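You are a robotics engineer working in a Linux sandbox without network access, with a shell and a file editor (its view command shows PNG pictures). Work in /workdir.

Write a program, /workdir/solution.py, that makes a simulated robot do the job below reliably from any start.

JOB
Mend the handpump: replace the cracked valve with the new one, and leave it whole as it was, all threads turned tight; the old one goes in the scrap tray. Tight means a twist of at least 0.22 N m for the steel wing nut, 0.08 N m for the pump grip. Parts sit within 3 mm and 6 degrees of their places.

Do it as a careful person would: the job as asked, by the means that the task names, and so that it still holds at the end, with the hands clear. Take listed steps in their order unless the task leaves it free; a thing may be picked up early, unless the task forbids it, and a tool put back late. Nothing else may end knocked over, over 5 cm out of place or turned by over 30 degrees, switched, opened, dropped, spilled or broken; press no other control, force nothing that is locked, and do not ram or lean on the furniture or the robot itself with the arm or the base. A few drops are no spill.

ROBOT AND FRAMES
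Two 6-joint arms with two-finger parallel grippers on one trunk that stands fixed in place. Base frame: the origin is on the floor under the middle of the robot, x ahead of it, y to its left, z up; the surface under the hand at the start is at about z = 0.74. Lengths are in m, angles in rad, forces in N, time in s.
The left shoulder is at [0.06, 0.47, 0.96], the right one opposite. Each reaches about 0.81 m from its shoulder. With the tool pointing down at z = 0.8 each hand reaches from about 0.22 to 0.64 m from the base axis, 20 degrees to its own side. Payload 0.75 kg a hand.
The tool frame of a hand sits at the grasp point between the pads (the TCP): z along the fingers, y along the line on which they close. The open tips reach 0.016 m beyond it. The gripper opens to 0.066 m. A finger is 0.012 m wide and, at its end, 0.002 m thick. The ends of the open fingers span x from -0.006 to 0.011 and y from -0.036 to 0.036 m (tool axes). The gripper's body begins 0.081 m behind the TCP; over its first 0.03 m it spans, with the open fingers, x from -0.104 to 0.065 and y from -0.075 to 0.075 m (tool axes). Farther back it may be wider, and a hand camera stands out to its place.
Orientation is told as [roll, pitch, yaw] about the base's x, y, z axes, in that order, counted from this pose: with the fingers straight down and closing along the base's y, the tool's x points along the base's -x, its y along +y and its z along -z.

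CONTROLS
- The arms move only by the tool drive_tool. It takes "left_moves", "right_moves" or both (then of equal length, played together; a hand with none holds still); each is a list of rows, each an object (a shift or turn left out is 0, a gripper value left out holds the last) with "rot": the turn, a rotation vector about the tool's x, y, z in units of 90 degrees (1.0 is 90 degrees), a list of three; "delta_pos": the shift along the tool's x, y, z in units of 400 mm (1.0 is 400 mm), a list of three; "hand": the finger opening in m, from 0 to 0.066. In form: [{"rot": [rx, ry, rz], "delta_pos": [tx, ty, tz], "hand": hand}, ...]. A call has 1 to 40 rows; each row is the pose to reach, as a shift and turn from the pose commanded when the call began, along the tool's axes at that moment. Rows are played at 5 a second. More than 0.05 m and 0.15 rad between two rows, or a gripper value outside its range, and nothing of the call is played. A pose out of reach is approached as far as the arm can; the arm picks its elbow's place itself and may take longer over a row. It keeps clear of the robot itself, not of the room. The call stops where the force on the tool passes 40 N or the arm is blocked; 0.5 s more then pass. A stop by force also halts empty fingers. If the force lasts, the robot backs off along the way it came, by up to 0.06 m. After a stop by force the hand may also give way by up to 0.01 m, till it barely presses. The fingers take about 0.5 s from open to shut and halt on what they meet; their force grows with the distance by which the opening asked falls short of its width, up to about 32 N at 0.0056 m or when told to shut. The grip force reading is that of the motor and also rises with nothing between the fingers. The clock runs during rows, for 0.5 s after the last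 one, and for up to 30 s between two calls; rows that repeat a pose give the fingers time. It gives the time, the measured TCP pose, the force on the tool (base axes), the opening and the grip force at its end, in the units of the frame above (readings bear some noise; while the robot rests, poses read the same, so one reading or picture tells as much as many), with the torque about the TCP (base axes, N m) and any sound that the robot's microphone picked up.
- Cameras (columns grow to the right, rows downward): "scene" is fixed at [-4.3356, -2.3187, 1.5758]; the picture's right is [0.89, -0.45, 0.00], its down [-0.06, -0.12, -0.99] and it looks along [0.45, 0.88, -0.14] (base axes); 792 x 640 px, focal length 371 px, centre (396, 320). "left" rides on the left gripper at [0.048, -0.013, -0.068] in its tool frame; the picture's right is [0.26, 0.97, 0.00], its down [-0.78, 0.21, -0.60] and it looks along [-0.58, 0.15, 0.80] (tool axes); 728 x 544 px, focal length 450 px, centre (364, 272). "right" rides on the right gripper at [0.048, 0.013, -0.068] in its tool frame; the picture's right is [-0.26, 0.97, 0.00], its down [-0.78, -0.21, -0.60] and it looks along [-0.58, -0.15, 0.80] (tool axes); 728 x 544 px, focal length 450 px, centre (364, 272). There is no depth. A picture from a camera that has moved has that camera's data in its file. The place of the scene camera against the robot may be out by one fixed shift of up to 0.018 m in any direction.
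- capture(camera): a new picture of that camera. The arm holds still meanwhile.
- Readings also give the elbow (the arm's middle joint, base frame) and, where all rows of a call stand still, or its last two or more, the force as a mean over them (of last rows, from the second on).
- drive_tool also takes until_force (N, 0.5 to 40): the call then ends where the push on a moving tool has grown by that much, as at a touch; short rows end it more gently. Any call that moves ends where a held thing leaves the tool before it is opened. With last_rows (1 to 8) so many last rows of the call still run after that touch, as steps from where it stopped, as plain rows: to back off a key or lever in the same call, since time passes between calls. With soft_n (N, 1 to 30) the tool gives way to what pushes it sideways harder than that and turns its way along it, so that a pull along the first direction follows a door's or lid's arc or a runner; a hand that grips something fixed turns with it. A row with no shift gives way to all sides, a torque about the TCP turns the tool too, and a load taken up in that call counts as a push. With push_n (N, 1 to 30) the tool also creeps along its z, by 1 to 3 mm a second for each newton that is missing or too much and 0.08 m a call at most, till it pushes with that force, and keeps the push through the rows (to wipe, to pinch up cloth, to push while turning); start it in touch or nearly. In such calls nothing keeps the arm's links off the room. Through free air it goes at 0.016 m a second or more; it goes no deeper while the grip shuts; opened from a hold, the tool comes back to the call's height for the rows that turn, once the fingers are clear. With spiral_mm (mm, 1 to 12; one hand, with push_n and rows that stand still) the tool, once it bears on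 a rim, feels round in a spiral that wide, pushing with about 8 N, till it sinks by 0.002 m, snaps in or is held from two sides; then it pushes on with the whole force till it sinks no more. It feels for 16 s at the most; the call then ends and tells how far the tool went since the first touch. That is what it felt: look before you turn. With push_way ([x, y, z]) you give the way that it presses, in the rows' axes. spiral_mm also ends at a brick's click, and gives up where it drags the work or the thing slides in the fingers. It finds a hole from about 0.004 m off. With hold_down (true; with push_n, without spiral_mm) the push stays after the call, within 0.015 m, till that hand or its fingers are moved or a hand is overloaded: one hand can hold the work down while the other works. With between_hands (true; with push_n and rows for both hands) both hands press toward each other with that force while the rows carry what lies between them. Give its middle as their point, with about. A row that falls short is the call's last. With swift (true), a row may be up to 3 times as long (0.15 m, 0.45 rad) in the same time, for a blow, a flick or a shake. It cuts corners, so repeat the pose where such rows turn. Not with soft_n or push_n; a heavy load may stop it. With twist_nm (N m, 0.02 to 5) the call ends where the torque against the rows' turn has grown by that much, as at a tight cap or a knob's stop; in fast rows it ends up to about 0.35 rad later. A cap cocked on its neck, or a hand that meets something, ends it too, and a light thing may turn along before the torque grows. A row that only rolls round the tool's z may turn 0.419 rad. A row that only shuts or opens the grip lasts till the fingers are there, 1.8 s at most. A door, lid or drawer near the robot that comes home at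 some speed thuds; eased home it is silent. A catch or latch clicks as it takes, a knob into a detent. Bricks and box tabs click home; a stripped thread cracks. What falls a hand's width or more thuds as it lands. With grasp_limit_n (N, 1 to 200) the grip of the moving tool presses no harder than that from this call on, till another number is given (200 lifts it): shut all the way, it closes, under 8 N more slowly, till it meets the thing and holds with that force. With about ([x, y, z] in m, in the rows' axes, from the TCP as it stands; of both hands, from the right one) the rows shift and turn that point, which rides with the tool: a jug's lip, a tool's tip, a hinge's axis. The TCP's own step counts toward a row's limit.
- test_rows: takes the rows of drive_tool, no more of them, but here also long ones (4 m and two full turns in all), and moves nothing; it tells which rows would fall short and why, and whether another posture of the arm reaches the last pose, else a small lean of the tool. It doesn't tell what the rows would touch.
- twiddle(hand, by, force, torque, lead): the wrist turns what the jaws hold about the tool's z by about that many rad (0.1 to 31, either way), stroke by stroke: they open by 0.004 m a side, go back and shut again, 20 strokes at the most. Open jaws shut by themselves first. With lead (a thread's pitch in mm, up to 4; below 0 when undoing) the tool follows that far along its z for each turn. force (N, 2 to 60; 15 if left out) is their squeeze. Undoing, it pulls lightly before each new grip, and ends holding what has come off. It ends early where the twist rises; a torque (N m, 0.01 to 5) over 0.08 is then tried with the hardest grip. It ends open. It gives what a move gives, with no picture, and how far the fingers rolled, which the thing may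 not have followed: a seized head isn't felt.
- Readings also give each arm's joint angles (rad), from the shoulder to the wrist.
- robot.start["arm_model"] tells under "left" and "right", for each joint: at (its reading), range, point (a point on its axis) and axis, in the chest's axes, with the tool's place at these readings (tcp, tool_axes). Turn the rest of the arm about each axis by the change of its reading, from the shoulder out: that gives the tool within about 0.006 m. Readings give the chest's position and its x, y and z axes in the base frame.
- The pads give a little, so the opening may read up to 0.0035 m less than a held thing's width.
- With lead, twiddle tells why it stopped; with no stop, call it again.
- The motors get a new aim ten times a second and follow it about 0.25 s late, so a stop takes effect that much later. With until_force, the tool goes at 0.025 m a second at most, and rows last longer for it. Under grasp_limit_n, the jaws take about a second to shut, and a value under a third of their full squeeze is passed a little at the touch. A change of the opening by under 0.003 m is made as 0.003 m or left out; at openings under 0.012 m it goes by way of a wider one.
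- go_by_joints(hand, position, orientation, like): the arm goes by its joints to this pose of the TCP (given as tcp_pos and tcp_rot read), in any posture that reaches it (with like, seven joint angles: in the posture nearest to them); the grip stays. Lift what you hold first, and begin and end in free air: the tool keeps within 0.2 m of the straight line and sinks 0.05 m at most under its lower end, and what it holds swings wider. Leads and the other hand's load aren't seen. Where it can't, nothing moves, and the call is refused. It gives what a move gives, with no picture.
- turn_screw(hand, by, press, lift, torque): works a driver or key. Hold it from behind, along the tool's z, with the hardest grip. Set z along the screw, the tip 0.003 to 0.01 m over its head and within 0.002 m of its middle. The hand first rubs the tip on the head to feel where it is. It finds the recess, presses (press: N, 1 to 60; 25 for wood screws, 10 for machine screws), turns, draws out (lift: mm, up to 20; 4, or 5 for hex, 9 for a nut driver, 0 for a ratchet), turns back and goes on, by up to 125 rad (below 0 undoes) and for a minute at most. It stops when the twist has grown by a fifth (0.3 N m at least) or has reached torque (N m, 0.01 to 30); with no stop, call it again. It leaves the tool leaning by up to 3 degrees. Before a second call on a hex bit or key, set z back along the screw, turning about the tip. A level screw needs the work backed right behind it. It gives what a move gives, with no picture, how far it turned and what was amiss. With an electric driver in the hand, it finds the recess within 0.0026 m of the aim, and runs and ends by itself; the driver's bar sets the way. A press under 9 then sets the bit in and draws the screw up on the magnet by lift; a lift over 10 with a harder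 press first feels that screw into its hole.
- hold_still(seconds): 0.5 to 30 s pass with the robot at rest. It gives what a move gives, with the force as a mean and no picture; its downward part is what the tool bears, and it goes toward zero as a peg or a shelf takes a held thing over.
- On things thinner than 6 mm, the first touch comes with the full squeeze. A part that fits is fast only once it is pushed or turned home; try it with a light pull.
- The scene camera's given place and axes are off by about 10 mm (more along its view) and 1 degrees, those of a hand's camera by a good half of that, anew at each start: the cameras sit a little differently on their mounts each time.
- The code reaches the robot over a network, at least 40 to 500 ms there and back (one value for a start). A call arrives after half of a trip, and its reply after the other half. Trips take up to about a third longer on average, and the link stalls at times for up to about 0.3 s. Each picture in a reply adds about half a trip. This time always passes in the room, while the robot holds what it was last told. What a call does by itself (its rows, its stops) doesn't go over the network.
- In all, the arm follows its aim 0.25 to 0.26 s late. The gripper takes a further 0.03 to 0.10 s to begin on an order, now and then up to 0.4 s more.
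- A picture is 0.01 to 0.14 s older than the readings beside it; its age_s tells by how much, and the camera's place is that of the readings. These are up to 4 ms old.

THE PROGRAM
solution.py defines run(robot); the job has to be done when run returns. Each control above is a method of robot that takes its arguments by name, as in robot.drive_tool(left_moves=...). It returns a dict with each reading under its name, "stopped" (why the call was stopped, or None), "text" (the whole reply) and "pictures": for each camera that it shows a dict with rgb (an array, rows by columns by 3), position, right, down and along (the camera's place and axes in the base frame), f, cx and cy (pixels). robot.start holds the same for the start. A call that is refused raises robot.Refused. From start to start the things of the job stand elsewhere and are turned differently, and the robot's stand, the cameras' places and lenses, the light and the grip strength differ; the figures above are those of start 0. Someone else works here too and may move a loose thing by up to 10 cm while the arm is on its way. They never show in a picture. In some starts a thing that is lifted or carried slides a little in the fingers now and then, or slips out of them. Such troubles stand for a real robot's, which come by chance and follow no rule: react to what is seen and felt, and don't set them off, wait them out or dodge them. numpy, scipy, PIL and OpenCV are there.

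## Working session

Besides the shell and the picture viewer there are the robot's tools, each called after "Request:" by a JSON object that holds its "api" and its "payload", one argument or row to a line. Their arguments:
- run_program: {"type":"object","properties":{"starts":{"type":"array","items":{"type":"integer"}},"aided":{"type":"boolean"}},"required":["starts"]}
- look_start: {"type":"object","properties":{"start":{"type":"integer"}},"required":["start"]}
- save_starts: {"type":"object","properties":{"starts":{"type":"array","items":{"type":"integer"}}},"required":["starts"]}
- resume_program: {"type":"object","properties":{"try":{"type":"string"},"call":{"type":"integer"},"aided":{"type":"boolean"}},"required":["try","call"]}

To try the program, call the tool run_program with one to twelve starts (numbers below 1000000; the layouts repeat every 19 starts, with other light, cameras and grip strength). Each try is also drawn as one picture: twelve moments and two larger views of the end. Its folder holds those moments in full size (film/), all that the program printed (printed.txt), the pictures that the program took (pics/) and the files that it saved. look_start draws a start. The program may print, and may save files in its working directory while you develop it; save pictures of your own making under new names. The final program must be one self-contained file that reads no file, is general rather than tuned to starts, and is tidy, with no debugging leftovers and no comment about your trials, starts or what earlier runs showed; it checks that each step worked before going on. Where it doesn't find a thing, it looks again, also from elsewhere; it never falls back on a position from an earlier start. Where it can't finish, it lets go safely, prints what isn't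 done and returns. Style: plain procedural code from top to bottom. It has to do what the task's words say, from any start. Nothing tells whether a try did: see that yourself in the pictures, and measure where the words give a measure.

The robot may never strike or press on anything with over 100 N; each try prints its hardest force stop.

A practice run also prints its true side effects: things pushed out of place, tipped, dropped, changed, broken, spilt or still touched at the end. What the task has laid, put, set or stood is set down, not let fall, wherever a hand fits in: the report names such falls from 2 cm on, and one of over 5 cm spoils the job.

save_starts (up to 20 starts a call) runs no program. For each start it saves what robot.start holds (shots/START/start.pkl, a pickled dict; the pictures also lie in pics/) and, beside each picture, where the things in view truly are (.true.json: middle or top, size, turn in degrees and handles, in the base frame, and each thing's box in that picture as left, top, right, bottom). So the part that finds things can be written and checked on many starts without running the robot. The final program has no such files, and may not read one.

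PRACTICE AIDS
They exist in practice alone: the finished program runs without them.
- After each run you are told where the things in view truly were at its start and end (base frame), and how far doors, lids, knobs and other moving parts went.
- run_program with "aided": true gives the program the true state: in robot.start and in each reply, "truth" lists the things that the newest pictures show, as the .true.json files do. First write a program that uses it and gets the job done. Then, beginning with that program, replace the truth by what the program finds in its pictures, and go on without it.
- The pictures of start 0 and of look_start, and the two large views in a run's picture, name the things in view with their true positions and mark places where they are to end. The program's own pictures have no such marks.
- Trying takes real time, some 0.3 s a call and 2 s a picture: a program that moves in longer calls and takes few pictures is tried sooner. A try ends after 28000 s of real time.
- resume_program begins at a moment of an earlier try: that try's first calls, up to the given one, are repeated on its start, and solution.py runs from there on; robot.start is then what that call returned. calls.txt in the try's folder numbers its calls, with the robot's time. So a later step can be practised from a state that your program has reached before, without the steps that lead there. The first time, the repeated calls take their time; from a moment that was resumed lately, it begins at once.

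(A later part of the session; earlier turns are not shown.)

```bash
cd /workdir/dev; cat p70_nuts.py p72_stack.py
```

```text
# ---------------------------------------------------------------- the wing nuts
# The half open fingers work a nut like a fork: down on either side of its wings, round, up and back.

PITCH = 0.00125
FREE_HEIGHT = 0.0074  # how far a nut has risen when its thread has run out
FORK_GAP = 0.026
FORK_PLAY = np.radians(50)  # how far the fork turns before it meets the wings
ROLL_LIMIT = 2.85
FIRM_TWIST, MOST_TWIST = 0.65, 1.6  # the reading also holds the wrist's friction and the nut's on the cover


def fork_at(name, axes, height):
    return pose(HOMES[name] + (0.016 + height) * UP - (FINGER_END - 0.008) * axes[:, 2], axes)


def rolled(joints, roll):
    return np.r_[joints[:5], roll]


def fork_axes(arm, name):
    """The hand's axes, as upright as reach and the pump's grip allow, for working a nut all the way round."""
    room, best = clearance_test(arm, FORK_GAP, [name, "cover", "base"]), (np.inf, None)
    for lean in np.radians(np.arange(0, 25, 2)):
        for aside in np.radians(np.arange(-90, 91, 15)) if lean else [0.0]:
            axes = tool_axes(bearing(arm, HOMES[name]) + aside, lean)
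            postures = [joints_for(arm, fork_at(name, axes, height)) for height in (0.0, 0.03)]
            if lean < best[0] and all(joints is not None and ease_of(arm, joints) > 0 for joints in postures):
                least = min(room(rolled(postures[0], roll)) for roll in np.linspace(-3, 3, 19))
                cost = lean + 40 * max(0.006 - least, 0) + max(0.15 - ease_of(arm, postures[1]), 0)
                best = min(best, (cost, axes), key=lambda option: option[0])
    note("fork", name, best[0], None if best[1] is None else (np.degrees(np.arccos(-best[1][2, 2])), np.degrees(heading(-best[1][:, 0]))))  #dev
    if best[1] is None:
        raise Trouble(f"the hand cannot get at the {name}")
    return best[1]


def risen(arm, name):
    return arm["things"][name]["at"][2, 3] - COVER_TOP


def raise_fork(arm, name, axes):
    """Bring the fork over a nut, clear of its wings."""
    joints = reach_for(arm, fork_at(name, axes, risen(arm, name) + 0.022))
    arm["grip"] = FORK_GAP
    if apart(hand_at(arm, rolled(arm["joints"], joints[5])), hand_at(arm, joints))[0] > 0.03:
        go(arm, hand_at(arm, joints))
    else:
        joints = rolled(joints, arm["joints"][5] - 0.12 * arm["pressing"])
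        if not any(send(arm, follow(arm, [joints] * 2)) for _ in range(3)):
            raise Trouble(f"the hand does not come clear of the {name}")
    arm["pressing"] = 0


def stroke(arm, name, axes, angle, step=0.41, **options):
    """Turn a nut by half a turn at most (anticlockwise above zero). Ends pressing on it; returns how far it turned."""
    thing, way = arm["things"][name], np.sign(angle)
    low, high = (reach_for(arm, fork_at(name, axes, risen(arm, name) + more)) for more in (0.0, 0.02))
    across = low[5] + wrap(yaw_of(thing["at"]) + np.pi / 2 - yaw_of(hand_at(arm, low)), np.pi)
    starts = [start for start in across + np.pi * np.arange(-2, 3) if abs(start) < ROLL_LIMIT]
    start = min(starts, key=lambda roll: max(way * roll + FORK_PLAY + abs(angle) - ROLL_LIMIT, 0) + 0.01 * abs(roll - arm["joints"][5]))
    end = np.clip(start + way * FORK_PLAY + angle, -ROLL_LIMIT, ROLL_LIMIT)
    now = arm["joints"][5] - 0.12 * arm["pressing"]
    back = [rolled(high, roll) for roll in np.linspace(now, start, 2 + int(abs(now - start) / 0.41))]
    touch = start + way * (FORK_PLAY - 0.2)
    path = back + [rolled(low, roll) for roll in (start, (start + touch) / 2, touch)]
    turning = [rolled(low, roll) for roll in np.linspace(touch, end, 2 + int(abs(end - touch) / step))[1:]]
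    if not send(arm, follow(arm, path if options else path + turning)):
        check_nut(arm, name, axes)
        return 0.0
    if options:
        send(arm, follow(arm, turning), **options)
    arm["pressing"] = way
    turned = way * max(way * (arm["joints"][5] - start) - FORK_PLAY, 0)
    height = np.clip(risen(arm, name) + PITCH * turned / (2 * np.pi), 0, FREE_HEIGHT)
    thing["at"] = spun(yaw_of(thing["at"]) + turned, HOMES[name] + height * UP)
    note("stroke", name, np.degrees(turned).round(), "height", height * 1000, "twist", twist_of(arm))  #dev
    return turned


def twist_of(arm):
    """The torque with which the hand turns what it presses on."""
    return abs(arm["torque"] @ chain(arm, arm["joints"])[0][:3, 2])


def check_nut(arm, name, axes):
    """Look at a nut from just above it, or else from farther off."""
    raise_fork(arm, name, axes)
    if not see_in_pump(arm, look(arm), name):
        if not find_in_pump(arm, name):
            raise Slipped(f"the {name} is not on its rod")
        raise_fork(arm, name, axes)


def spin_nut(arm, name, axes, angle):
    """Turn a nut by about this angle, in quick strokes."""
    way, left_to_turn = np.sign(angle), abs(angle)
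    while left_to_turn > 0.3:
        step = 0.2 if way > 0 and risen(arm, name) < 0.0004 else 0.41
        left_to_turn -= max(way * stroke(arm, name, axes, way * min(left_to_turn, np.pi), step), 0.3)


def unscrew(arm, name, leans):
    """Run a nut off its thread, and leave its wings so that the hand can take it."""
    axes = fork_axes(arm, name)
    check_nut(arm, name, axes)
    seat = arm["things"][name].setdefault("seat", np.clip(risen(arm, name), -0.001, 0.0005))  # as the camera sees it
    for _ in range(4):
        spin_nut(arm, name, axes, 2 * np.pi * max(FREE_HEIGHT - risen(arm, name), 0) / PITCH + np.pi)
        check_nut(arm, name, axes)
        if risen(arm, name) > seat + FREE_HEIGHT - 0.0008:
            break
    at = arm["things"][name]["at"]
    ways = {more: way_to_take(arm, name, at @ spun(more), leans) for more in np.radians([0, *range(30, 180, 15)])}
    spin_nut(arm, name, axes, min(ways, key=lambda more: ways[more][0] + 0.1 * (more > 0) if ways[more] else np.inf))
    raise_fork(arm, name, axes)


def run_down(arm, name):
    """Screw a nut down in quick strokes, but not quite to its seat."""
    axes = fork_axes(arm, name)
    check_nut(arm, name, axes)
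    for _ in range(5):
        angle = 2 * np.pi * (risen(arm, name) - arm["things"][name]["seat"] - 0.0008) / PITCH
        if angle < 0.8:
            return
        spin_nut(arm, name, axes, -angle if angle < 3 * np.pi else np.pi * -np.floor(angle / np.pi - 1.5))
        check_nut(arm, name, axes)
    raise Slipped(f"the {name} does not run down its thread")


def press_on(arm, name, wanted):
    """Turn on in small steps till the twist is as wanted, and well above that at which the nut still gives way.

    Returns the twist that is then wanted, and whether it was reached before the wrist ran out of room.
    """
    start, twist = arm["joints"][5], twist_of(arm)
    while twist < wanted and arm["aim"][5] > -ROLL_LIMIT - 0.1:
        step, before = np.clip((wanted - twist) / 12 + 0.008, 0.015, 0.05), twist
        if not send(arm, [rolled(arm["aim"], arm["aim"][5] - step)] * 2):
            break
        twist = twist_of(arm)
        if step > 0.025 and twist - before < 2.5 * step:
            wanted = np.clip(twist + 0.5, wanted, MOST_TWIST)
        note("TWIST", name, np.degrees(arm["joints"][5]).round(1), round(twist, 2), round(wanted, 2))  #dev
    arm["things"][name]["at"] = arm["things"][name]["at"] @ spun(arm["joints"][5] - start)
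    return wanted, twist >= wanted


def tighten(arm, name):
    """Turn a nut till it is felt to be tight and seen to sit on the cover."""
    axes, wanted = fork_axes(arm, name), FIRM_TWIST
    for _ in range(16):
        check_nut(arm, name, axes)
        if stroke(arm, name, axes, -1.7, 0.06, twist_nm=0.12) > -1.5 and arm["pressing"]:
            wanted, tight = press_on(arm, name, wanted)
            if tight:
                check_nut(arm, name, axes)
                if risen(arm, name) < arm["things"][name]["seat"] + 0.0012:
                    return
    raise Trouble(f"the {name} does not come tight")


# ---------------------------------------------------------------- the pump's upper part
# Barrel, head, cover and plunger are lifted as one stack, by the barrel and from the side. The barrel is
# held low, so that the loose head stays clear of the fingers even if it slides in them.

SIDE_GRASP = pose([0, 0, 0.081], tool_axes(np.radians(-80), np.radians(74))) @ pose([0, 0, -0.01])
BARREL_WIDTH = 0.0565
PLUNGER_DROP = 0.018  # how far the plunger sinks once it is off the cage
LIFTED = 0.168  # the barrel's foot is then well above the rods
ON_BENCH = -SEAT_FLOOR
LUGS_FOOT = 0.129


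def backed(hand, distance):
    """A side grasp's pose, drawn back level."""
    return pose(-distance * unit(hand[:3, 2] * [1, 1, 0]) + 0.05 * distance * UP) @ hand


def stack_park(arm):
    """The pose on the bench at which the stack can be left."""
    options = []
    for x in np.arange(-0.1, 0.07, 0.02):
        for y in (0.23, 0.25, 0.27):
            for yaw in np.radians([0, 10, 20, 30, 40]):
                at = spun(yaw, [x, y, ON_BENCH])
                hand = at @ SIDE_GRASP
                options.append((0.5 * yaw + abs(x) + 3 * y, [above(hand, 0.01), above(backed(hand, 0.12), 0.01),
                                                             above(hand, LIFTED - ON_BENCH)], at))
    best = best_of(arm, options, BARREL_WIDTH)
    if best is None:
        raise Trouble("there is no room on the bench for the pump's upper part")
    return best[2]


def see_stack(arm, view):
    """Note how barrel, cover and grip stand. Tells whether they are there."""
    things = arm["things"]
    before = things["barrel"]["at"]
    if not best_fit(arm, view, "barrel", [before], STANDING, (12, 6, 3)):
        return False
    for name in ("cover", "grip"):
        things[name]["at"] = things["barrel"]["at"] @ inverse(before) @ things[name]["at"]
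    at = things["barrel"]["at"]
    riding = [above(at, 0.021)] + [at @ about(HOMES[name], [-0.175 * np.sign(HOMES[name][1]), 0, 0]) for name in NUTS]
    if not (best_fit(arm, view, "cover", [things["cover"]["at"], at], [0.01, 0.01, 0.1, 0.004, 0.004, 0.001], (14, 8, 4, 3))
            or best_fit(arm, view, "cover", riding, ANY_WAY, (14, 8, 4, 3))):
        return False
    turned = [things["grip"]["at"] @ spun(yaw) for yaw in (0.0, 0.3, -0.3, 0.6, -0.6)]
    best_fit(arm, view, "grip", turned, [0.01, 0.01, 0.1, 0.004, 0.004, 0.001], (14, 8, 4, 3))
    return True


def cover_miss(things):
    """How far the cover's holes are from those of the head."""
    holes = [HOMES[name] for name in NUTS]
    return np.linalg.norm(apply(place_of(things["cover"]), holes) - apply(place_of(things["barrel"]), holes), axis=1).max()


def square_cover(arm):
    """Take the cover by one end and lay it true on the head."""
    things = arm["things"]
    at, goal = things["cover"]["at"], things["barrel"]["at"]
    grasps = [tips_at([0, y, 0.152], tool_axes(azimuth, lean)) for y in (-0.055, 0.055)
              for azimuth in (-np.pi / 2, np.pi / 2) for lean in LEANS]
    way = best_of(arm, [(awkwardness(arm, at @ grasp), [at @ grasp, above(at @ grasp, HOVER), goal @ grasp], grasp)
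                        for grasp in grasps], 0.062, ["cover", "barrel", "base"], wanted=0.006)
    if way is None:
        raise Trouble("the hand cannot get at the cover")
    arm["grip"] = 0.062
    go(arm, way[1][1])
    glide(arm, way[1][0], 0.008)
    set_grip(arm, 0.0)
    hand = goal @ inverse(at) @ pose(at[:3, 0] * ((hand_at(arm) - way[1][0])[:3, 3] @ -at[:3, 0])) @ pose(hand_at(arm)[:3, 3], way[1][0][:3, :3])
    riding = max(apply(at, HOMES[name])[2] for name in NUTS) - apply(goal, COVER_TOP * UP)[2]
    lead = glide(arm, above(hand, max(riding, 0.0) + 0.001), 0.002)
    lead = glide(arm, above(hand, max(riding, 0.0) + 0.0005), 0.002, lead)
    glide(arm, hand, 0.003, lead)
    set_grip(arm, 0.062)
    things["cover"]["at"] = goal
    glide(arm, above(hand, HOVER), 0.012)


def square_grip(arm):
    """Turn the pump's grip back to how it stood, by shutting the fingers on it."""
    grip = arm["things"]["grip"]
    grasps = [tips_at(0.206 * UP, tool_axes(azimuth, lean)) for azimuth in (0, np.pi) for lean in LEANS]
    way = best_of(arm, [(awkwardness(arm, grasp), [grasp, above(grasp, HOVER)]) for grasp in grasps], 0.05)
    if way and abs(wrap(yaw_of(grip["at"]), np.pi)) > np.radians(3.5):
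        arm["grip"] = 0.05
        go(arm, way[1][1])
        glide(arm, way[1][0], 0.008)
        set_grip(arm, 0.018)
        set_grip(arm, 0.05)
        grip["at"] = np.eye(4)
        glide(arm, way[1][1], 0.012)


def grasp_stack(arm):
    things = arm["things"]
    hand = things["barrel"]["at"] @ SIDE_GRASP
    arm["grip"] = OPEN
    go(arm, above(backed(hand, 0.12), 0.01))
    lead = glide(arm, backed(hand, 0.05), 0.012)
    glide(arm, hand, 0.005, lead)
    set_grip(arm, 0.0)
    if abs(arm["gap"] - BARREL_WIDTH) > 0.004:
        leave_stack(arm)
        raise Slipped("the fingers missed the barrel")
    count_as_held(arm, STACKED)
    arm["load"] = 1.0


def leave_stack(arm):
    hand = hand_at(arm)
    set_grip(arm, OPEN)
    glide(arm, backed(hand, 0.05), 0.008)
    glide(arm, above(backed(hand, 0.12), 0.01), 0.015)


def move_stack(arm, at, step):
    """Take the held stack to a pose, slowly enough for the loose cover to stay put."""
    glide(arm, at @ inverse(arm["things"]["barrel"]["in_hand"]), step)


def see_stack_in_hand(arm):
    """Note how far the barrel has slid down in the fingers. Tells whether the head is still well clear of them."""
    things, view = arm["things"], look(arm)
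    maps, at, scores = edge_maps(view, 1.0), place_of(things["barrel"]), []
    solids = [dict(HEAD[0], edges=CREASES)] + SPOUT + moved(BARREL, np.eye(4), HIDES)
    hiding = moved(fingers(view["gap"]), hand_at(arm), HIDES)
    slides = np.arange(-0.004, 0.04, 0.001)
    for slide in slides:
        _, pixels, normals, _, _ = visible_edges(view, moved(solids, above(at, -slide)) + hiding, view["camera"], 4.0)
        columns, rows = (pixels + 1).astype(int).T
        scores.append(maps[way_of(normals), rows, columns].sum() / max(len(rows), 40))
    note("slide", slides[np.argmax(scores)].round(3), round(max(scores), 2), np.sort(scores)[-8].round(2))  #dev
    for name in STACKED:
        note_place(things[name], above(place_of(things[name]), -slides[np.argmax(scores)]))
    slid = (inverse(things["barrel"]["in_hand"]) - SIDE_GRASP)[2, 3]
    return slid < 0.016 and abs(arm["gap"] - arm["width"]) < 0.0012


def release_stack(arm, at):
    """Let the stack down the last bit to where it is to stand, and draw the hand back."""
    things = arm["things"]
    move_stack(arm, above(at, 0.004), 0.004)
    arm["load"] = 0.0
    glide(arm, above(hand_at(arm), at[2, 3] - place_of(things["barrel"])[2, 3]), 0.002)
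    count_as_let_go(arm)
    motion = at @ inverse(things["barrel"]["at"])
    for name in STACKED:
        things[name]["at"] = motion @ things[name]["at"]
    sink_plunger(things)
    leave_stack(arm)


def sink_plunger(things):
    """Note that the plunger rests on the cage in the pump, and hangs from the cover anywhere else."""
    barrel, grip = place_of(things["barrel"]), place_of(things["grip"])
    drop = 0.0 if at_home(things, "barrel", 0.01) else PLUNGER_DROP
    note_place(things["grip"], above(grip, barrel[2, 3] - drop - grip[2, 3]))


def raise_stack(arm):
    """Lift the stack from where it stands to above the rods. If it slides too far, it is stood there again."""
    things = arm["things"]
    start = things["barrel"]["at"]
    grasp_stack(arm)
    for height, step in ((start[2, 3] + 0.035, 0.004), (LIFTED, 0.007)):
        move_stack(arm, above(start, height - start[2, 3]), step)
        sink_plunger(things)
        if not see_stack_in_hand(arm):
            stand_stack(arm, start)
            raise Slipped("the barrel has slid in the fingers")


def stand_stack(arm, at):
    """Let the held stack down on the pump or on the bench, from straight above."""
    if at[2, 3] > ON_BENCH / 2 and place_of(arm["things"]["barrel"])[2, 3] > ROD_TOP - LUGS_FOOT:
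        thread_stack(arm)
    elif at[2, 3] < ON_BENCH / 2:
        move_stack(arm, above(at, 0.025), 0.008)
        see_stack_in_hand(arm)
    release_stack(arm, at)


def carry_stack(arm, at):
    """Move the standing stack to a pose on the pump or on the bench."""
    raise_stack(arm)
    move_stack(arm, above(at, LIFTED - at[2, 3]), 0.005)
    see_stack_in_hand(arm)
    stand_stack(arm, at)


def check_stack(arm):
    """Look at the standing stack, and see that its cover lies true."""
    things = arm["things"]
    on_rods, seen = at_home(things, "barrel", 0.01), False
    make_way(arm["other"])
    for swing in (0.0, 0.5, -0.5, 0.0, 0.9, -0.9):
        view = look_at(arm, apply(things["barrel"]["at"], 0.13 * UP), 0.24, 0.1, swing)
        if view and on_rods:
            sight_pump(arm, view, without=["cover", "grip"])
        if view and see_stack(arm, view):
            note("cover miss", cover_miss(things))  #dev
            if cover_miss(things) < (0.0025 if on_rods else 0.0012):
                return
            square_cover(arm)
            seen = True
    raise Trouble("the cover does not lie true" if seen else "the pump's upper part is not to be found")


def watch_stack(arm, swings):
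    """Have the other arm's camera measure, from two sides, how the held stack hangs over the rods."""
    things, other = arm["things"], arm["other"]
    at = place_of(things["barrel"])
    pivot, total, pull = apply(at, 0.135 * UP), np.diag(1 / np.square(ANY_WAY)), np.zeros(6)
    for swing in swings:
        view = look_at(other, 0.1 * UP, 0.28, 0.4, swing)
        if view and any(sight_pump(other, view, rough) for rough in (False, True)):
            motion, share, _, covariance = fit(view, moved(things["barrel"]["solids"], at), view["camera"], pivot, ANY_WAY,
                                               (16, 8, 4, 3), scenery(other, view, ["barrel"]), 3.0)
            along = np.r_[0, 0, 0, 0.01 * (pivot - view["camera"][:3, 3])]
            information = np.linalg.inv(covariance + np.outer(along, along)) * (share > 0.5)
            note("watch", round(share, 2), view["camera"][:3, 3], (apply(motion, pivot) - pivot) * 1000, np.degrees(turn_vector(motion[:3, :3])))  #dev
            total, pull = total + information, pull + information @ np.r_[turn_vector(motion[:3, :3]), apply(motion, pivot) - pivot]
    state = np.linalg.solve(total, pull)
    for name in STACKED:
        note_place(things[name], about(pivot, state[:3], state[3:]) @ place_of(things[name]))
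    note_stack(things)  #dev


def note_stack(things):  #dev
    at = place_of(things["barrel"])  #dev
    note("stack head", apply(at, 0.135 * UP) * 1000, "foot", apply(at, 0.035 * UP) * 1000, np.degrees(turn_vector(at[:3, :3])))  #dev


def thread_stack(arm):
    """Let the held stack down till the rods have gone through head and cover."""
    barrel, swings = arm["things"]["barrel"], [-0.55, 0.55]
    clear = ROD_TOP - LUGS_FOOT + 0.005
    for x, y, yaw in [(0, 0, 0), (0, 0, 0), (1, 0, 0), (-1, 0, 0), (0, 1, 0), (0, -1, 0), (0, 0, 1), (0, 0, -1)] * 2:
        move_stack(arm, pose((clear + 0.018) * UP), 0.007)
        watch_stack(arm, swings)
        swings.reverse()
        hand = spun(0.025 * yaw, [0.0015 * x, 0.0015 * y, 0]) @ inverse(barrel["in_hand"])
        lead = home_in(arm, above(hand, clear), 0.008)
        for start, end in ((clear, clear - 0.013), (clear - 0.013, clear - 0.029)):
            glide(arm, above(hand, end), 0.002, lead, above(hand, start))
            note_stack(arm["things"])  #dev
            if place_of(barrel)[2, 3] > end + 0.003:
                break
        else:
            return
    raise Trouble("the pump's upper part does not go down the rods")
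```

```bash
cd /workdir/dev; cat p75_job.py dev_hooks.py mk.sh fin.py
```

```text
# ---------------------------------------------------------------- the job, step by step

LEFT_TOUR = [(0.27, 0.1, 0.6, 0), (0.26, 0.1, -0.3, 0), (0.24, 0.75, 0.6, 0), (0.24, 0.75, -0.45, 0),
             (0.25, 0.0, 0.0, -1.0), (0.26, 0.1, 0.0, 1.2), (0.25, 0.0, 0.0, 0)]
RIGHT_TOUR = [(0.32, 0.1, 0.0, 0), (0.3, 0.1, -0.5, 0.6), (0.3, 0.6, 0.5, 0), (0.28, 0.3, 0.0, -0.7)]


def attempts(arm, name, count=5):
    """Count the attempts at a part; before each but the first, look for it unless a hand holds it."""
    thing = arm["things"][name]
    for attempt in range(count):
        if attempt and not thing["holder"]:
            near_home = name in HOMES and thing["at"] is not None and np.linalg.norm((thing["at"][:3, 3] - HOMES[name])[:2]) < 0.05
            if not (near_home and find_in_pump(arm, name)):
                if thing["at"] is not None:
                    thing["at"] = spun(yaw_of(thing["at"]), thing["at"][:3, 3] * [1, 1, 0])
                find(arm, name)
        yield attempt
    raise Trouble(f"the {name} would not stay in the fingers or in its place")


def get_to_know(left):
    right = left["other"]
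    make_way(right)
    learn_camera(left)
    find_pump(left)
    learn_arm(left, LEFT_TOUR)
    right["base"] = left["base"]
    make_way(left)
    learn_camera(right)
    learn_arm(right, RIGHT_TOUR)
    find(right, "tray")
    find(right, "new valve")
    make_way(right)


def take_out(arm, name):
    """Take a part out of the pump and stand it on the bench."""
    thing = arm["things"][name]
    for _ in attempts(arm, name):
        if on_bench(thing) and not thing["holder"]:
            return
        try:
            place = free_place([arm], name)
            if name in NUTS and not thing["holder"]:
                unscrew(arm, name, leans_for(arm, name, place))
            fetch(arm, name, place)
            return set_down(arm, name, place)
        except Trouble as trouble:
            print(trouble)


def put_in(arm, name):
    """Put a part from the bench into the pump; a nut, on the end of its rod."""
    thing = arm["things"][name]
    place = HOMES[name] + (FREE_HEIGHT * UP if name in NUTS else 0)
    for _ in attempts(arm, name):
        try:
            if not sits(thing, place):
                fetch(arm, name, place)
                fit_in(arm, name, place, (ROD_TOP if name in NUTS else SEAT_RIM) - place[2])
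                if not (see_in_pump(arm, look(arm), name) and sits(thing, place)):
                    raise Slipped(f"the {name} does not sit as it should")
            return
        except Trouble as trouble:
            print(trouble)


def sits(thing, place):
    return not thing["holder"] and np.linalg.norm(thing["at"][:3, 3] - place) < 0.0028 and tilt_of(thing["at"]) < 0.09


def scrap_old_valve(left):
    things, name = left["things"], "old valve"
    for _ in attempts(left, name, 6):
        try:
            if in_tray(things):
                return
            place = apply(things["tray"]["at"], TRAY_FLOOR * UP)
            costs = [(min([lean + cost for lean, cost in leans_for(one, name, place).items()] + [np.inf]), one)
                     for one in (left, left["other"])]
            arm = left if costs[0][0] < max(costs[1][0], 0.65) else left["other"]
            fetch(arm, name, place)
            at = bring_over(arm, name, place, 0.07)
            view = look(arm)
            see_in_hand(arm, view, name)
            if not spot(arm, view, "tray", place, 0.1):
                find(arm, "tray")
            floor = apply(things["tray"]["at"], TRAY_FLOOR * UP)
            if np.linalg.norm(floor - place) > 0.012 or apart(place_of(things[name]), above(at, 0.07))[0] > 0.012:
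                raise Slipped("the tray is not where it was")
            lower(arm, name, pose(floor, at[:3, :3]))
            if not (best_fit(arm, look(arm), name, [things[name]["at"]], ANY_WAY, least=0.4) and in_tray(things)):
                raise Slipped("the old valve is not seen in the tray")
            make_way(left["other"])
            return
        except Trouble as trouble:
            print(trouble)


def in_tray(things):
    valve = things["old valve"]
    return not valve["holder"] and (np.abs((inverse(things["tray"]["at"]) @ valve["at"])[:3, 3]) < [0.05, 0.035, 0.015]).all()


def open_pump(arm):
    for _ in range(5):
        try:
            check_stack(arm)
            if not at_home(arm["things"], "barrel", 0.01):
                return
            carry_stack(arm, stack_park(arm))
        except Slipped as slip:
            print(slip)
    raise Trouble("the barrel would not stay in the fingers")


def close_pump(arm):
    for _ in range(5):
        try:
            check_stack(arm)
            if at_home(arm["things"], "barrel"):
                return square_grip(arm)
            carry_stack(arm, np.eye(4))
        except Slipped as slip:
            print(slip)
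    raise Trouble("the pump's upper part does not sit on its base")


def screw_on(arm, name):
    for _ in attempts(arm, name, 3):
        try:
            put_in(arm, name)
            return run_down(arm, name)
        except Slipped as slip:
            print(slip)


def tighten_nuts(arm):
    """Tighten both nuts, and then feel whether the first one is still tight."""
    for name in ("right nut", "left nut", "right nut"):
        tighten(arm, name)


STEPS = [
    ("find the pump, the new valve and the scrap tray", get_to_know),
    ("take off the left wing nut", lambda arm: take_out(arm, "left nut")),
    ("take off the right wing nut", lambda arm: take_out(arm, "right nut")),
    ("lift off barrel, head and cover", open_pump),
    ("take out the cage", lambda arm: take_out(arm, "cage")),
    ("put the cracked valve in the scrap tray", scrap_old_valve),
    ("put in the new valve", lambda arm: put_in(arm, "new valve")),
    ("put back the cage", lambda arm: put_in(arm, "cage")),
    ("put back barrel, head and cover", close_pump),
    ("screw on the left wing nut", lambda arm: screw_on(arm, "left nut")),
    ("screw on the right wing nut", lambda arm: screw_on(arm, "right nut")),
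    ("tighten the wing nuts", tighten_nuts),
]


def set_up(robot):
    things = {name: new_thing(solids, pose(HOMES[name]) if name not in ("new valve", "tray") else None)
              for name, solids in SHAPES.items()}
    left, right = new_arm(robot, "left", things), new_arm(robot, "right", things)
    left["other"], right["other"] = right, left
    return left


def put_down_load(arm):
    """Stand whatever the hand holds on the bench."""
    things = arm["things"]
    if things["barrel"]["holder"] is arm:
        park, at = stack_park(arm), place_of(things["barrel"])
        move_stack(arm, above(at, LIFTED - at[2, 3]), 0.007)
        move_stack(arm, above(park, LIFTED - ON_BENCH), 0.005)
        stand_stack(arm, park)
    for name in GRIPS:
        if things[name]["holder"] is arm:
            set_down(arm, name, free_place([arm], name))


def run(robot):
    spy(robot)  #dev
    left, done = resumed(robot) or (set_up(robot), 0)  #dev
    #final left, done = set_up(robot), 0
    try:
        for title, step in STEPS[done:]:  #dev
        #final for _, step in STEPS:
            note("#####", title)  #dev
            step(left)
            done += 1
            checkpoint(left, done)  #dev
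    except (Trouble, robot.Refused) as trouble:
        note(traceback.format_exc())  #dev
        print("Cannot go on:", trouble)
    for arm in (left, left["other"]):
        for action in (put_down_load, make_way):
            try:
                action(arm)
            except (Trouble, robot.Refused) as trouble:
                print(f"While clearing the {arm['side']} hand:", trouble)
    for title, _ in STEPS[done:]:
        print("Not done:", title)
    if done == len(STEPS):
        print("The pump is mended.")
import pickle, time, io, traceback
np.set_printoptions(precision=2, suppress=True, linewidth=220)
_LOG = open("log.txt", "w")
_N = [0, 0]
def note(*a):
    print(*a, file=_LOG, flush=True)
def trace(arm, n):
    r = arm["reply"]; h = hand_at(arm)
    extra = [l for l in r["text"].split("\n") if not l.startswith(("left_", "right_", "chest", "time", "stops so far", "left joints", "right joints"))]
    note(f"   . {arm['side'][0]} t={r['time_s']} n={n} p={h[:3,3]*1000} gap={arm['gap']*1000:.1f} F={arm['force']} T={arm['torque']} lag={np.degrees(arm['aim']-arm['joints'])}", r["stopped"] or "", extra or "")
def _dump(arm, name, light):
    class P(pickle.Pickler):
        def persistent_id(self, o):
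            if o is arm["robot"]: return "robot"
            if isinstance(o, dict) and "text" in o and "stopped" in o: return "reply"
            if light and any(o is t["skin"] for t in arm["things"].values()): return "skin"
    with open(name, "wb") as f: P(f).dump(arm)
def _load(name, robot=None):
    class U(pickle.Unpickler):
        def persistent_load(self, k): return robot if k == "robot" else None
    return U(open(name, "rb")).load()
def keep(arm, view):
    _N[0] += 1
    _dump(arm, f"view{_N[0]:03d}.pkl", True)
    note(f"picture {_N[0]} {arm['side']} t={arm['reply']['time_s']}")
    for t in _N[1] or []:
        if "centre" in t and "crusher" not in t["name"]:
            note("      TRUTH", t["name"], t["centre"], "yaw", t["yaw"], "tilt", t["tilt"], t["foot_top_z"])
def spy(robot):
    cap = robot.capture
    def capture(**k):
        r = cap(**k); _N[1] = r.get("truth"); return r
    robot.capture = capture
def checkpoint(left, k):
    t = max(left["reply"]["time_s"], left["other"]["reply"]["time_s"])
    left["step"] = k
    _dump(left, f"state{k:02d}.pkl", False); note(f"===== checkpoint {k} t={t}")
def restore(robot, name):
    left = _load(name, robot); r = robot.hold_still(seconds=0.5)
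    for a in (left, left["other"]): read(a, r)
    for a in (left,left['other']): a.setdefault('barred',[])
    for k,S in SHAPES.items(): left['things'][k].update(solids=S,skin=skin(S))
    return left, left["other"]

RESUME = {}
def resumed(robot):
    if robot.start["time_s"] < 5: return None
    import glob
    for f in glob.glob(RESUME_FROM + "/state*.pkl"):
        L = _load(f, robot)
        if np.abs(np.delete(robot.start["left_joint angles"], 2) - L["joints"]).max() < 0.004 and L["step"] >= RESUME.get("min", 0):
            return restore(robot, f)[0], L["step"]
    raise RuntimeError("no state")
RESUME_FROM = "/workdir/runs/0[3-9][0-9]_start*"
#!/bin/bash
cd /workdir/dev; cat p00_head.py p10_math.py p20_solids.py p25_parts.py p30_fit.py p40_arm.py p45_paths.py p50_calib.py $(ls p6*.py p7*.py 2>/dev/null) dev_hooks.py "$@" > ../solution.py
"""Build the tidy single file."""
import re,glob,os,sys
here=os.path.dirname(os.path.abspath(__file__))
src=[open(f).read().strip('\n') for f in sorted(glob.glob(here+'/p[0-9][0-9]_*.py'))]
L=[re.sub(r'#final ','',l) for l in '\n\n\n'.join(src).split('\n') if not l.rstrip().endswith('#dev')]
s=re.sub(r'\n{4,}','\n\n\n','\n'.join(L)).strip('\n')+'\n'
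open(sys.argv[1] if len(sys.argv)>1 else here+'/../solution.py','w').write(s)
```

```bash
cd /workdir/dev; bash mk.sh x0.py; python lint.py | grep -v unused; cp -r /workdir/dev /tmp/dev_backup_ctx4 2>/dev/null; mkdir -p old/ctx4; cp p*.py dev_hooks.py old/ctx4/
```

```text
(no output)
```

Request:
{"api": "run_program", "payload": {
  "starts": [0,1,2,3,4,5,6,8,10,12,14,18],
  "aided": true
}}

```text
start 0: the program ran to its end; ended at 535 s after 162 calls; force stops 0; side effects: none; picture: runs/034_start0/film.png
truly, at the start (base frame, m): new valve middle [0.357, -0.06, 0.751], turned -46.0 degrees; pump barrel middle [0.49, 0.1, 0.82], turned -90.0 degrees; pump cover middle [0.49, 0.1, 0.903], turned -90.0 degrees; steel wing nut middle [0.49, 0.04, 0.913], turned -90.0 degrees; scrap top [0.63, -0.2, 0.744], turned -90.0 degrees
truly, at the end (base frame, m): cracked valve middle [0.49, 0.1, 0.786], turned -90.0 degrees
the right hand cannot get at the old valve
the right hand cannot get at the old valve
the right hand cannot get at the old valve
the right hand cannot get at the old valve
the right hand cannot get at the old valve
the right hand cannot get at the old valve
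Cannot go on: the old valve would not stay in the fingers or in its place
Not done: put the cracked valve in the scrap tray
Not done: put in the new valve
Not done: put back the cage
Not done: put back barrel, head and cover
Not done: screw on the left wing nut
Not done: screw on the right wing nut
Not done: tighten the wing nuts

start 1: the program ran to its end; ended at 611 s after 180 calls; force stops 0; side effects: none; picture: runs/034_start1/film.png
truly, at the start (base frame, m): new valve middle [0.37, 0.133, 0.751], turned -93.0 degrees; pump barrel middle [0.49, 0.1, 0.82], turned -90.0 degrees; pump plunger middle [0.49, 0.1, 0.875], turned -90.0 degrees; spout head middle [0.467, 0.1, 0.875], turned -90.0 degrees; pump cover middle [0.49, 0.1, 0.903], turned -90.0 degrees; steel wing nut middle [0.49, 0.16, 0.913], turned -90.0 degrees; steel wing nut middle [0.49, 0.04, 0.913], turned -90.0 degrees; pump grip middle [0.49, 0.1, 0.948], turned -90.0 degrees; scrap top [0.507, -0.151, 0.744], turned 131.0 degrees; scrap tray middle [0.507, -0.151, 0.755], turned 131.0 degrees
truly, at the end (base frame, m): new valve middle [0.37, 0.133, 0.751], turned -93.0 degrees; valve cage middle [0.306, 0.091, 0.754], turned -100.0 degrees; pump barrel middle [0.488, 0.332, 0.785], turned -90.0 degrees; spout head middle [0.465, 0.332, 0.84], turned -90.0 degrees; pump cover middle [0.488, 0.332, 0.868], turned -90.0 degrees; steel wing nut middle [0.305, 0.17, 0.751], turned -51.0 degrees; steel wing nut middle [0.328, 0.242, 0.751], turned 89.0 degrees; pump grip middle [0.489, 0.332, 0.895], turned -90.0 degrees; cracked valve middle [0.49, 0.1, 0.786], turned -90.0 degrees
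the left hand has lost what it held
the right hand cannot get at the old valve
the right hand cannot get at the old valve
the right hand cannot get at the old valve
the right hand cannot get at the old valve
the right hand cannot get at the old valve
the right hand cannot get at the old valve
Cannot go on: the old valve would not stay in the fingers or in its place
Not done: put the cracked valve in the scrap tray
Not done: put in the new valve
Not done: put back the cage
Not done: put back barrel, head and cover
Not done: screw on the left wing nut
Not done: screw on the right wing nut
Not done: tighten the wing nuts

start 2: the program ran to its end; ended at 573 s after 181 calls; force stops 0; side effects: none; picture: runs/034_start2/film.png
truly, at the start (base frame, m): new valve middle [0.299, 0.103, 0.751], turned 49.0 degrees; pump barrel middle [0.49, 0.2, 0.82], turned -90.0 degrees; spout head middle [0.467, 0.2, 0.875], turned -90.0 degrees; pump cover middle [0.49, 0.2, 0.903], turned -90.0 degrees; steel wing nut middle [0.49, 0.26, 0.913], turned -90.0 degrees; pump grip middle [0.49, 0.2, 0.948], turned -90.0 degrees; scrap top [0.505, -0.087, 0.744], turned 25.0 degrees; scrap tray middle [0.505, -0.087, 0.755], turned 25.0 degrees
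truly, at the end (base frame, m): cracked valve middle [0.49, 0.2, 0.786], turned -90.0 degrees; crusher crank middle [0.539, -0.612, 0.773], turned -2.0 degrees
the barrel has slid in the fingers
the right hand cannot get at the old valve
the right hand cannot get at the old valve
the right hand cannot get at the old valve
the right hand cannot get at the old valve
the right hand cannot get at the old valve
the right hand cannot get at the old valve
Cannot go on: the old valve would not stay in the fingers or in its place
Not done: put the cracked valve in the scrap tray
Not done: put in the new valve
Not done: put back the cage
Not done: put back barrel, head and cover
Not done: screw on the left wing nut
Not done: screw on the right wing nut
Not done: tighten the wing nuts

start 3: the program ran to its end; ended at 509 s after 164 calls; force stops 0; side effects: none; picture: runs/034_start3/film.png
truly, at the start (base frame, m): new valve middle [0.365, 0.164, 0.751], turned -94.0 degrees; pump barrel middle [0.49, 0.15, 0.82], turned -90.0 degrees; spout head middle [0.467, 0.15, 0.875], turned -90.0 degrees; pump cover middle [0.49, 0.15, 0.903], turned -90.0 degrees; steel wing nut middle [0.49, 0.21, 0.913], turned -90.0 degrees; pump grip middle [0.49, 0.15, 0.948], turned -90.0 degrees; scrap top [0.63, -0.15, 0.744], turned -90.0 degrees
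truly, at the end (base frame, m): new valve middle [0.365, 0.164, 0.751], turned -94.0 degrees; cracked valve middle [0.49, 0.15, 0.786], turned -90.0 degrees; scrap top [0.63, -0.15, 0.744], turned -90.0 degrees
the right hand cannot get at the old valve
the right hand cannot get at the old valve
the right hand cannot get at the old valve
the right hand cannot get at the old valve
the right hand cannot get at the old valve
the right hand cannot get at the old valve
Cannot go on: the old valve would not stay in the fingers or in its place
Not done: put the cracked valve in the scrap tray
Not done: put in the new valve
Not done: put back the cage
Not done: put back barrel, head and cover
Not done: screw on the left wing nut
Not done: screw on the right wing nut
Not done: tighten the wing nuts

start 4: the program ran to its end; ended at 502 s after 153 calls; force stops 0; side effects: none; picture: runs/034_start4/film.png
truly, at the start (base frame, m): new valve middle [0.296, 0.049, 0.751], turned 68.0 degrees; pump barrel middle [0.49, 0.3, 0.82], turned -90.0 degrees; spout head middle [0.467, 0.3, 0.875], turned -90.0 degrees; pump cover middle [0.49, 0.3, 0.903], turned -90.0 degrees; steel wing nut middle [0.49, 0.36, 0.913], turned -90.0 degrees; steel wing nut middle [0.49, 0.24, 0.913], turned -90.0 degrees; pump grip middle [0.49, 0.3, 0.948], turned -90.0 degrees
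truly, at the end (base frame, m): new valve middle [0.296, 0.049, 0.751], turned 68.0 degrees; valve cage middle [0.325, 0.44, 0.754], turned -50.0 degrees; pump barrel middle [0.429, 0.531, 0.785], turned -91.0 degrees; spout head middle [0.406, 0.531, 0.84], turned -90.0 degrees; pump cover middle [0.429, 0.531, 0.868], turned -90.0 degrees; steel wing nut middle [0.323, 0.37, 0.751], turned -10.0 degrees; steel wing nut middle [0.315, 0.311, 0.751], turned 140.0 degrees; pump grip middle [0.429, 0.531, 0.895], turned -90.0 degrees; cracked valve middle [0.49, 0.3, 0.786], turned -90.0 degrees; crusher crank middle [0.539, -0.512, 0.773], turned -2.0 degrees
the left hand cannot get at the old valve
the left hand cannot get at the old valve
the left hand cannot get at the old valve
the left hand cannot get at the old valve
the left hand cannot get at the old valve
the left hand cannot get at the old valve
Cannot go on: the old valve would not stay in the fingers or in its place
Not done: put the cracked valve in the scrap tray
Not done: put in the new valve
Not done: put back the cage
Not done: put back barrel, head and cover
Not done: screw on the left wing nut
Not done: screw on the right wing nut
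Not done: tighten the wing nuts

start 5: the program ran to its end; ended at 535 s after 164 calls; force stops 0; side effects: none; picture: runs/034_start5/film.png
truly, at the start (base frame, m): new valve middle [0.609, 0.187, 0.751], turned -113.0 degrees; pump barrel middle [0.49, 0.2, 0.82], turned -90.0 degrees; spout head middle [0.467, 0.2, 0.875], turned -90.0 degrees; pump cover middle [0.49, 0.2, 0.903], turned -90.0 degrees; steel wing nut middle [0.49, 0.26, 0.913], turned -90.0 degrees; steel wing nut middle [0.49, 0.14, 0.913], turned -90.0 degrees; pump grip middle [0.49, 0.2, 0.948], turned -90.0 degrees; scrap top [0.435, -0.056, 0.744], turned -123.0 degrees
truly, at the end (base frame, m): new valve middle [0.609, 0.187, 0.751], turned -113.0 degrees; valve cage middle [0.326, 0.351, 0.754], turned -60.0 degrees; pump barrel middle [0.488, 0.431, 0.785], turned -90.0 degrees; spout head middle [0.464, 0.431, 0.84], turned -90.0 degrees; pump cover middle [0.487, 0.431, 0.868], turned -90.0 degrees; steel wing nut middle [0.327, 0.27, 0.751], turned 119.0 degrees; steel wing nut middle [0.315, 0.2, 0.751], turned -49.0 degrees; cracked valve middle [0.49, 0.2, 0.786], turned -90.0 degrees; scrap top [0.435, -0.056, 0.744], turned -123.0 degrees; crusher crank middle [0.539, -0.612, 0.773], turned -2.0 degrees
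the right hand cannot get at the old valve
the right hand cannot get at the old valve
the right hand cannot get at the old valve
the right hand cannot get at the old valve
the right hand cannot get at the old valve
the right hand cannot get at the old valve
Cannot go on: the old valve would not stay in the fingers or in its place
Not done: put the cracked valve in the scrap tray
Not done: put in the new valve
Not done: put back the cage
Not done: put back barrel, head and cover
Not done: screw on the left wing nut
Not done: screw on the right wing nut
Not done: tighten the wing nuts

start 6: the program ran to its end; ended at 574 s after 164 calls; force stops 0; side effects: none; picture: runs/034_start6/film.png
truly, at the start (base frame, m): new valve middle [0.567, -0.004, 0.751], turned -68.0 degrees; pump barrel middle [0.49, 0.15, 0.82], turned -90.0 degrees; spout head middle [0.467, 0.15, 0.875], turned -90.0 degrees; pump cover middle [0.49, 0.15, 0.903], turned -90.0 degrees; steel wing nut middle [0.49, 0.21, 0.913], turned -90.0 degrees; steel wing nut middle [0.49, 0.09, 0.913], turned -90.0 degrees; pump grip middle [0.49, 0.15, 0.948], turned -90.0 degrees; scrap top [0.63, -0.15, 0.744], turned -90.0 degrees
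truly, at the end (base frame, m): cracked valve middle [0.49, 0.15, 0.786], turned -90.0 degrees
the right hand cannot get at the old valve
the right hand cannot get at the old valve
the right hand cannot get at the old valve
the right hand cannot get at the old valve
the right hand cannot get at the old valve
the right hand cannot get at the old valve
Cannot go on: the old valve would not stay in the fingers or in its place
Not done: put the cracked valve in the scrap tray
Not done: put in the new valve
Not done: put back the cage
Not done: put back barrel, head and cover
Not done: screw on the left wing nut
Not done: screw on the right wing nut
Not done: tighten the wing nuts

start 8: the program ran to its end; ended at 528 s after 165 calls; force stops 0; side effects: none; picture: runs/034_start8/film.png
truly, at the start (base frame, m): new valve middle [0.347, 0.163, 0.751], turned -174.0 degrees; pump barrel middle [0.49, 0.15, 0.82], turned -90.0 degrees; spout head middle [0.467, 0.15, 0.875], turned -90.0 degrees; pump cover middle [0.49, 0.15, 0.903], turned -90.0 degrees; steel wing nut middle [0.49, 0.09, 0.913], turned -90.0 degrees; scrap top [0.56, -0.052, 0.744], turned 28.0 degrees; scrap tray middle [0.56, -0.052, 0.755], turned 28.0 degrees
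truly, at the end (base frame, m): cracked valve middle [0.49, 0.15, 0.786], turned -90.0 degrees
the right hand cannot get at the old valve
the right hand cannot get at the old valve
the right hand cannot get at the old valve
the right hand cannot get at the old valve
the right hand cannot get at the old valve
the right hand cannot get at the old valve
Cannot go on: the old valve would not stay in the fingers or in its place
Not done: put the cracked valve in the scrap tray
Not done: put in the new valve
Not done: put back the cage
Not done: put back barrel, head and cover
Not done: screw on the left wing nut
Not done: screw on the right wing nut
Not done: tighten the wing nuts

start 10: the program ran to its end; ended at 617 s after 188 calls; force stops 0; side effects: none; picture: runs/034_start10/film.png
truly, at the start (base frame, m): new valve middle [0.38, 0.153, 0.751], turned -149.0 degrees; pump barrel middle [0.49, 0.1, 0.82], turned -90.0 degrees; pump plunger middle [0.49, 0.1, 0.875], turned -90.0 degrees; spout head middle [0.467, 0.1, 0.875], turned -90.0 degrees; pump cover middle [0.49, 0.1, 0.903], turned -90.0 degrees; steel wing nut middle [0.49, 0.16, 0.913], turned -90.0 degrees; steel wing nut middle [0.49, 0.04, 0.913], turned -90.0 degrees; pump grip middle [0.49, 0.1, 0.948], turned -90.0 degrees; scrap top [0.63, -0.2, 0.744], turned -90.0 degrees
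truly, at the end (base frame, m): new valve middle [0.38, 0.153, 0.751], turned -149.0 degrees; valve cage middle [0.325, 0.09, 0.754], turned -99.0 degrees; pump barrel middle [0.49, 0.331, 0.785], turned -90.0 degrees; spout head middle [0.467, 0.331, 0.84], turned -90.0 degrees; pump cover middle [0.49, 0.331, 0.868], turned -90.0 degrees; steel wing nut middle [0.303, 0.169, 0.751], turned 130.0 degrees; steel wing nut middle [0.324, 0.229, 0.751], turned 99.0 degrees; pump grip middle [0.491, 0.331, 0.895], turned -90.0 degrees; cracked valve middle [0.49, 0.1, 0.786], turned -90.0 degrees; scrap top [0.63, -0.2, 0.744], turned -90.0 degrees
the left hand has lost what it held
the right hand cannot get at the old valve
the right hand cannot get at the old valve
the right hand cannot get at the old valve
the right hand cannot get at the old valve
the right hand cannot get at the old valve
the right hand cannot get at the old valve
Cannot go on: the old valve would not stay in the fingers or in its place
Not done: put the cracked valve in the scrap tray
Not done: put in the new valve
Not done: put back the cage
Not done: put back barrel, head and cover
Not done: screw on the left wing nut
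Not done: screw on the right wing nut
Not done: tighten the wing nuts

start 12: the program ran to its end; ended at 544 s after 162 calls; force stops 0; side effects: none; picture: runs/034_start12/film.png
truly, at the start (base frame, m): new valve middle [0.41, -0.133, 0.751], turned 112.0 degrees; pump barrel middle [0.49, 0.1, 0.82], turned -90.0 degrees; pump plunger middle [0.49, 0.1, 0.875], turned -90.0 degrees; spout head middle [0.467, 0.1, 0.875], turned -90.0 degrees; pump cover middle [0.49, 0.1, 0.903], turned -90.0 degrees; steel wing nut middle [0.49, 0.16, 0.913], turned -90.0 degrees; steel wing nut middle [0.49, 0.04, 0.913], turned -90.0 degrees; pump grip middle [0.49, 0.1, 0.948], turned -90.0 degrees; scrap top [0.63, -0.2, 0.744], turned -90.0 degrees
truly, at the end (base frame, m): new valve middle [0.41, -0.133, 0.751], turned 112.0 degrees; valve cage middle [0.324, 0.241, 0.754], turned -80.0 degrees; pump barrel middle [0.489, 0.331, 0.785], turned -91.0 degrees; spout head middle [0.466, 0.332, 0.84], turned -90.0 degrees; pump cover middle [0.489, 0.332, 0.868], turned -90.0 degrees; steel wing nut middle [0.326, 0.172, 0.751], turned 140.0 degrees; steel wing nut middle [0.306, 0.112, 0.751], turned 81.0 degrees; pump grip middle [0.49, 0.331, 0.895], turned -90.0 degrees; cracked valve middle [0.49, 0.1, 0.786], turned -90.0 degrees; scrap top [0.63, -0.2, 0.744], turned -90.0 degrees
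the right hand cannot get at the old valve
the right hand cannot get at the old valve
the right hand cannot get at the old valve
the right hand cannot get at the old valve
the right hand cannot get at the old valve
the right hand cannot get at the old valve
Cannot go on: the old valve would not stay in the fingers or in its place
Not done: put the cracked valve in the scrap tray
Not done: put in the new valve
Not done: put back the cage
Not done: put back barrel, head and cover
Not done: screw on the left wing nut
Not done: screw on the right wing nut
Not done: tighten the wing nuts

start 14: the program ran to its end; ended at 861 s after 188 calls; force stops 0; side effects: none; picture: runs/034_start14/film.png
truly, at the start (base frame, m): new valve middle [0.434, -0.052, 0.751], turned 81.0 degrees; pump barrel middle [0.49, 0.1, 0.82], turned -90.0 degrees; pump plunger middle [0.49, 0.1, 0.875], turned -90.0 degrees; spout head middle [0.467, 0.1, 0.875], turned -90.0 degrees; pump cover middle [0.49, 0.1, 0.903], turned -90.0 degrees; steel wing nut middle [0.49, 0.04, 0.913], turned -90.0 degrees; pump grip middle [0.49, 0.1, 0.948], turned -90.0 degrees; scrap top [0.63, -0.2, 0.744], turned -90.0 degrees
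truly, at the end (base frame, m): new valve middle [0.434, -0.052, 0.751], turned 81.0 degrees; pump barrel middle [0.49, 0.1, 0.82], turned -90.0 degrees; pump plunger middle [0.49, 0.1, 0.876], turned -89.0 degrees; spout head middle [0.467, 0.1, 0.875], turned -90.0 degrees; pump cover middle [0.489, 0.101, 0.903], turned -90.0 degrees; steel wing nut middle [0.327, 0.171, 0.751], turned 119.0 degrees; steel wing nut middle [0.49, 0.04, 0.92], turned -7.0 degrees; pump grip middle [0.49, 0.1, 0.949], turned -89.0 degrees; scrap top [0.63, -0.2, 0.744], turned -90.0 degrees
the left arm cannot reach [-0.01 -0.06  0.22]
the left hand has lost what it held
Cannot go on: the right nut is not to be found
Not done: take off the right wing nut
Not done: lift off barrel, head and cover
Not done: take out the cage
Not done: put the cracked valve in the scrap tray
Not done: put in the new valve
Not done: put back the cage
Not done: put back barrel, head and cover
Not done: screw on the left wing nut
Not done: screw on the right wing nut
Not done: tighten the wing nuts

start 18: the program ran to its end; ended at 518 s after 165 calls; force stops 0; side effects: none; picture: runs/034_start18/film.png
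truly, at the start (base frame, m): new valve middle [0.441, -0.02, 0.751], turned 71.0 degrees; pump barrel middle [0.49, 0.15, 0.82], turned -90.0 degrees; spout head middle [0.467, 0.15, 0.875], turned -90.0 degrees; pump cover middle [0.49, 0.15, 0.903], turned -90.0 degrees; steel wing nut middle [0.49, 0.21, 0.913], turned -90.0 degrees; steel wing nut middle [0.49, 0.09, 0.913], turned -90.0 degrees; pump grip middle [0.49, 0.15, 0.948], turned -90.0 degrees; scrap top [0.63, -0.15, 0.744], turned -90.0 degrees
truly, at the end (base frame, m): new valve middle [0.441, -0.02, 0.751], turned 71.0 degrees; valve cage middle [0.326, 0.3, 0.754], turned -70.0 degrees; spout head middle [0.466, 0.38, 0.84], turned -90.0 degrees; pump cover middle [0.489, 0.38, 0.868], turned -90.0 degrees; steel wing nut middle [0.326, 0.219, 0.751], turned 121.0 degrees; steel wing nut middle [0.305, 0.149, 0.751], turned -50.0 degrees; pump grip middle [0.49, 0.381, 0.896], turned -90.0 degrees; cracked valve middle [0.49, 0.15, 0.786], turned -90.0 degrees; scrap top [0.63, -0.15, 0.744], turned -90.0 degrees
the right hand cannot get at the old valve
the right hand cannot get at the old valve
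the right hand cannot get at the old valve
the right hand cannot get at the old valve
the right hand cannot get at the old valve
the right hand cannot get at the old valve
Cannot go on: the old valve would not stay in the fingers or in its place
Not done: put the cracked valve in the scrap tray
Not done: put in the new valve
Not done: put back the cage
Not done: put back barrel, head and cover
Not done: screw on the left wing nut
Not done: screw on the right wing nut
Not done: tighten the wing nuts
```

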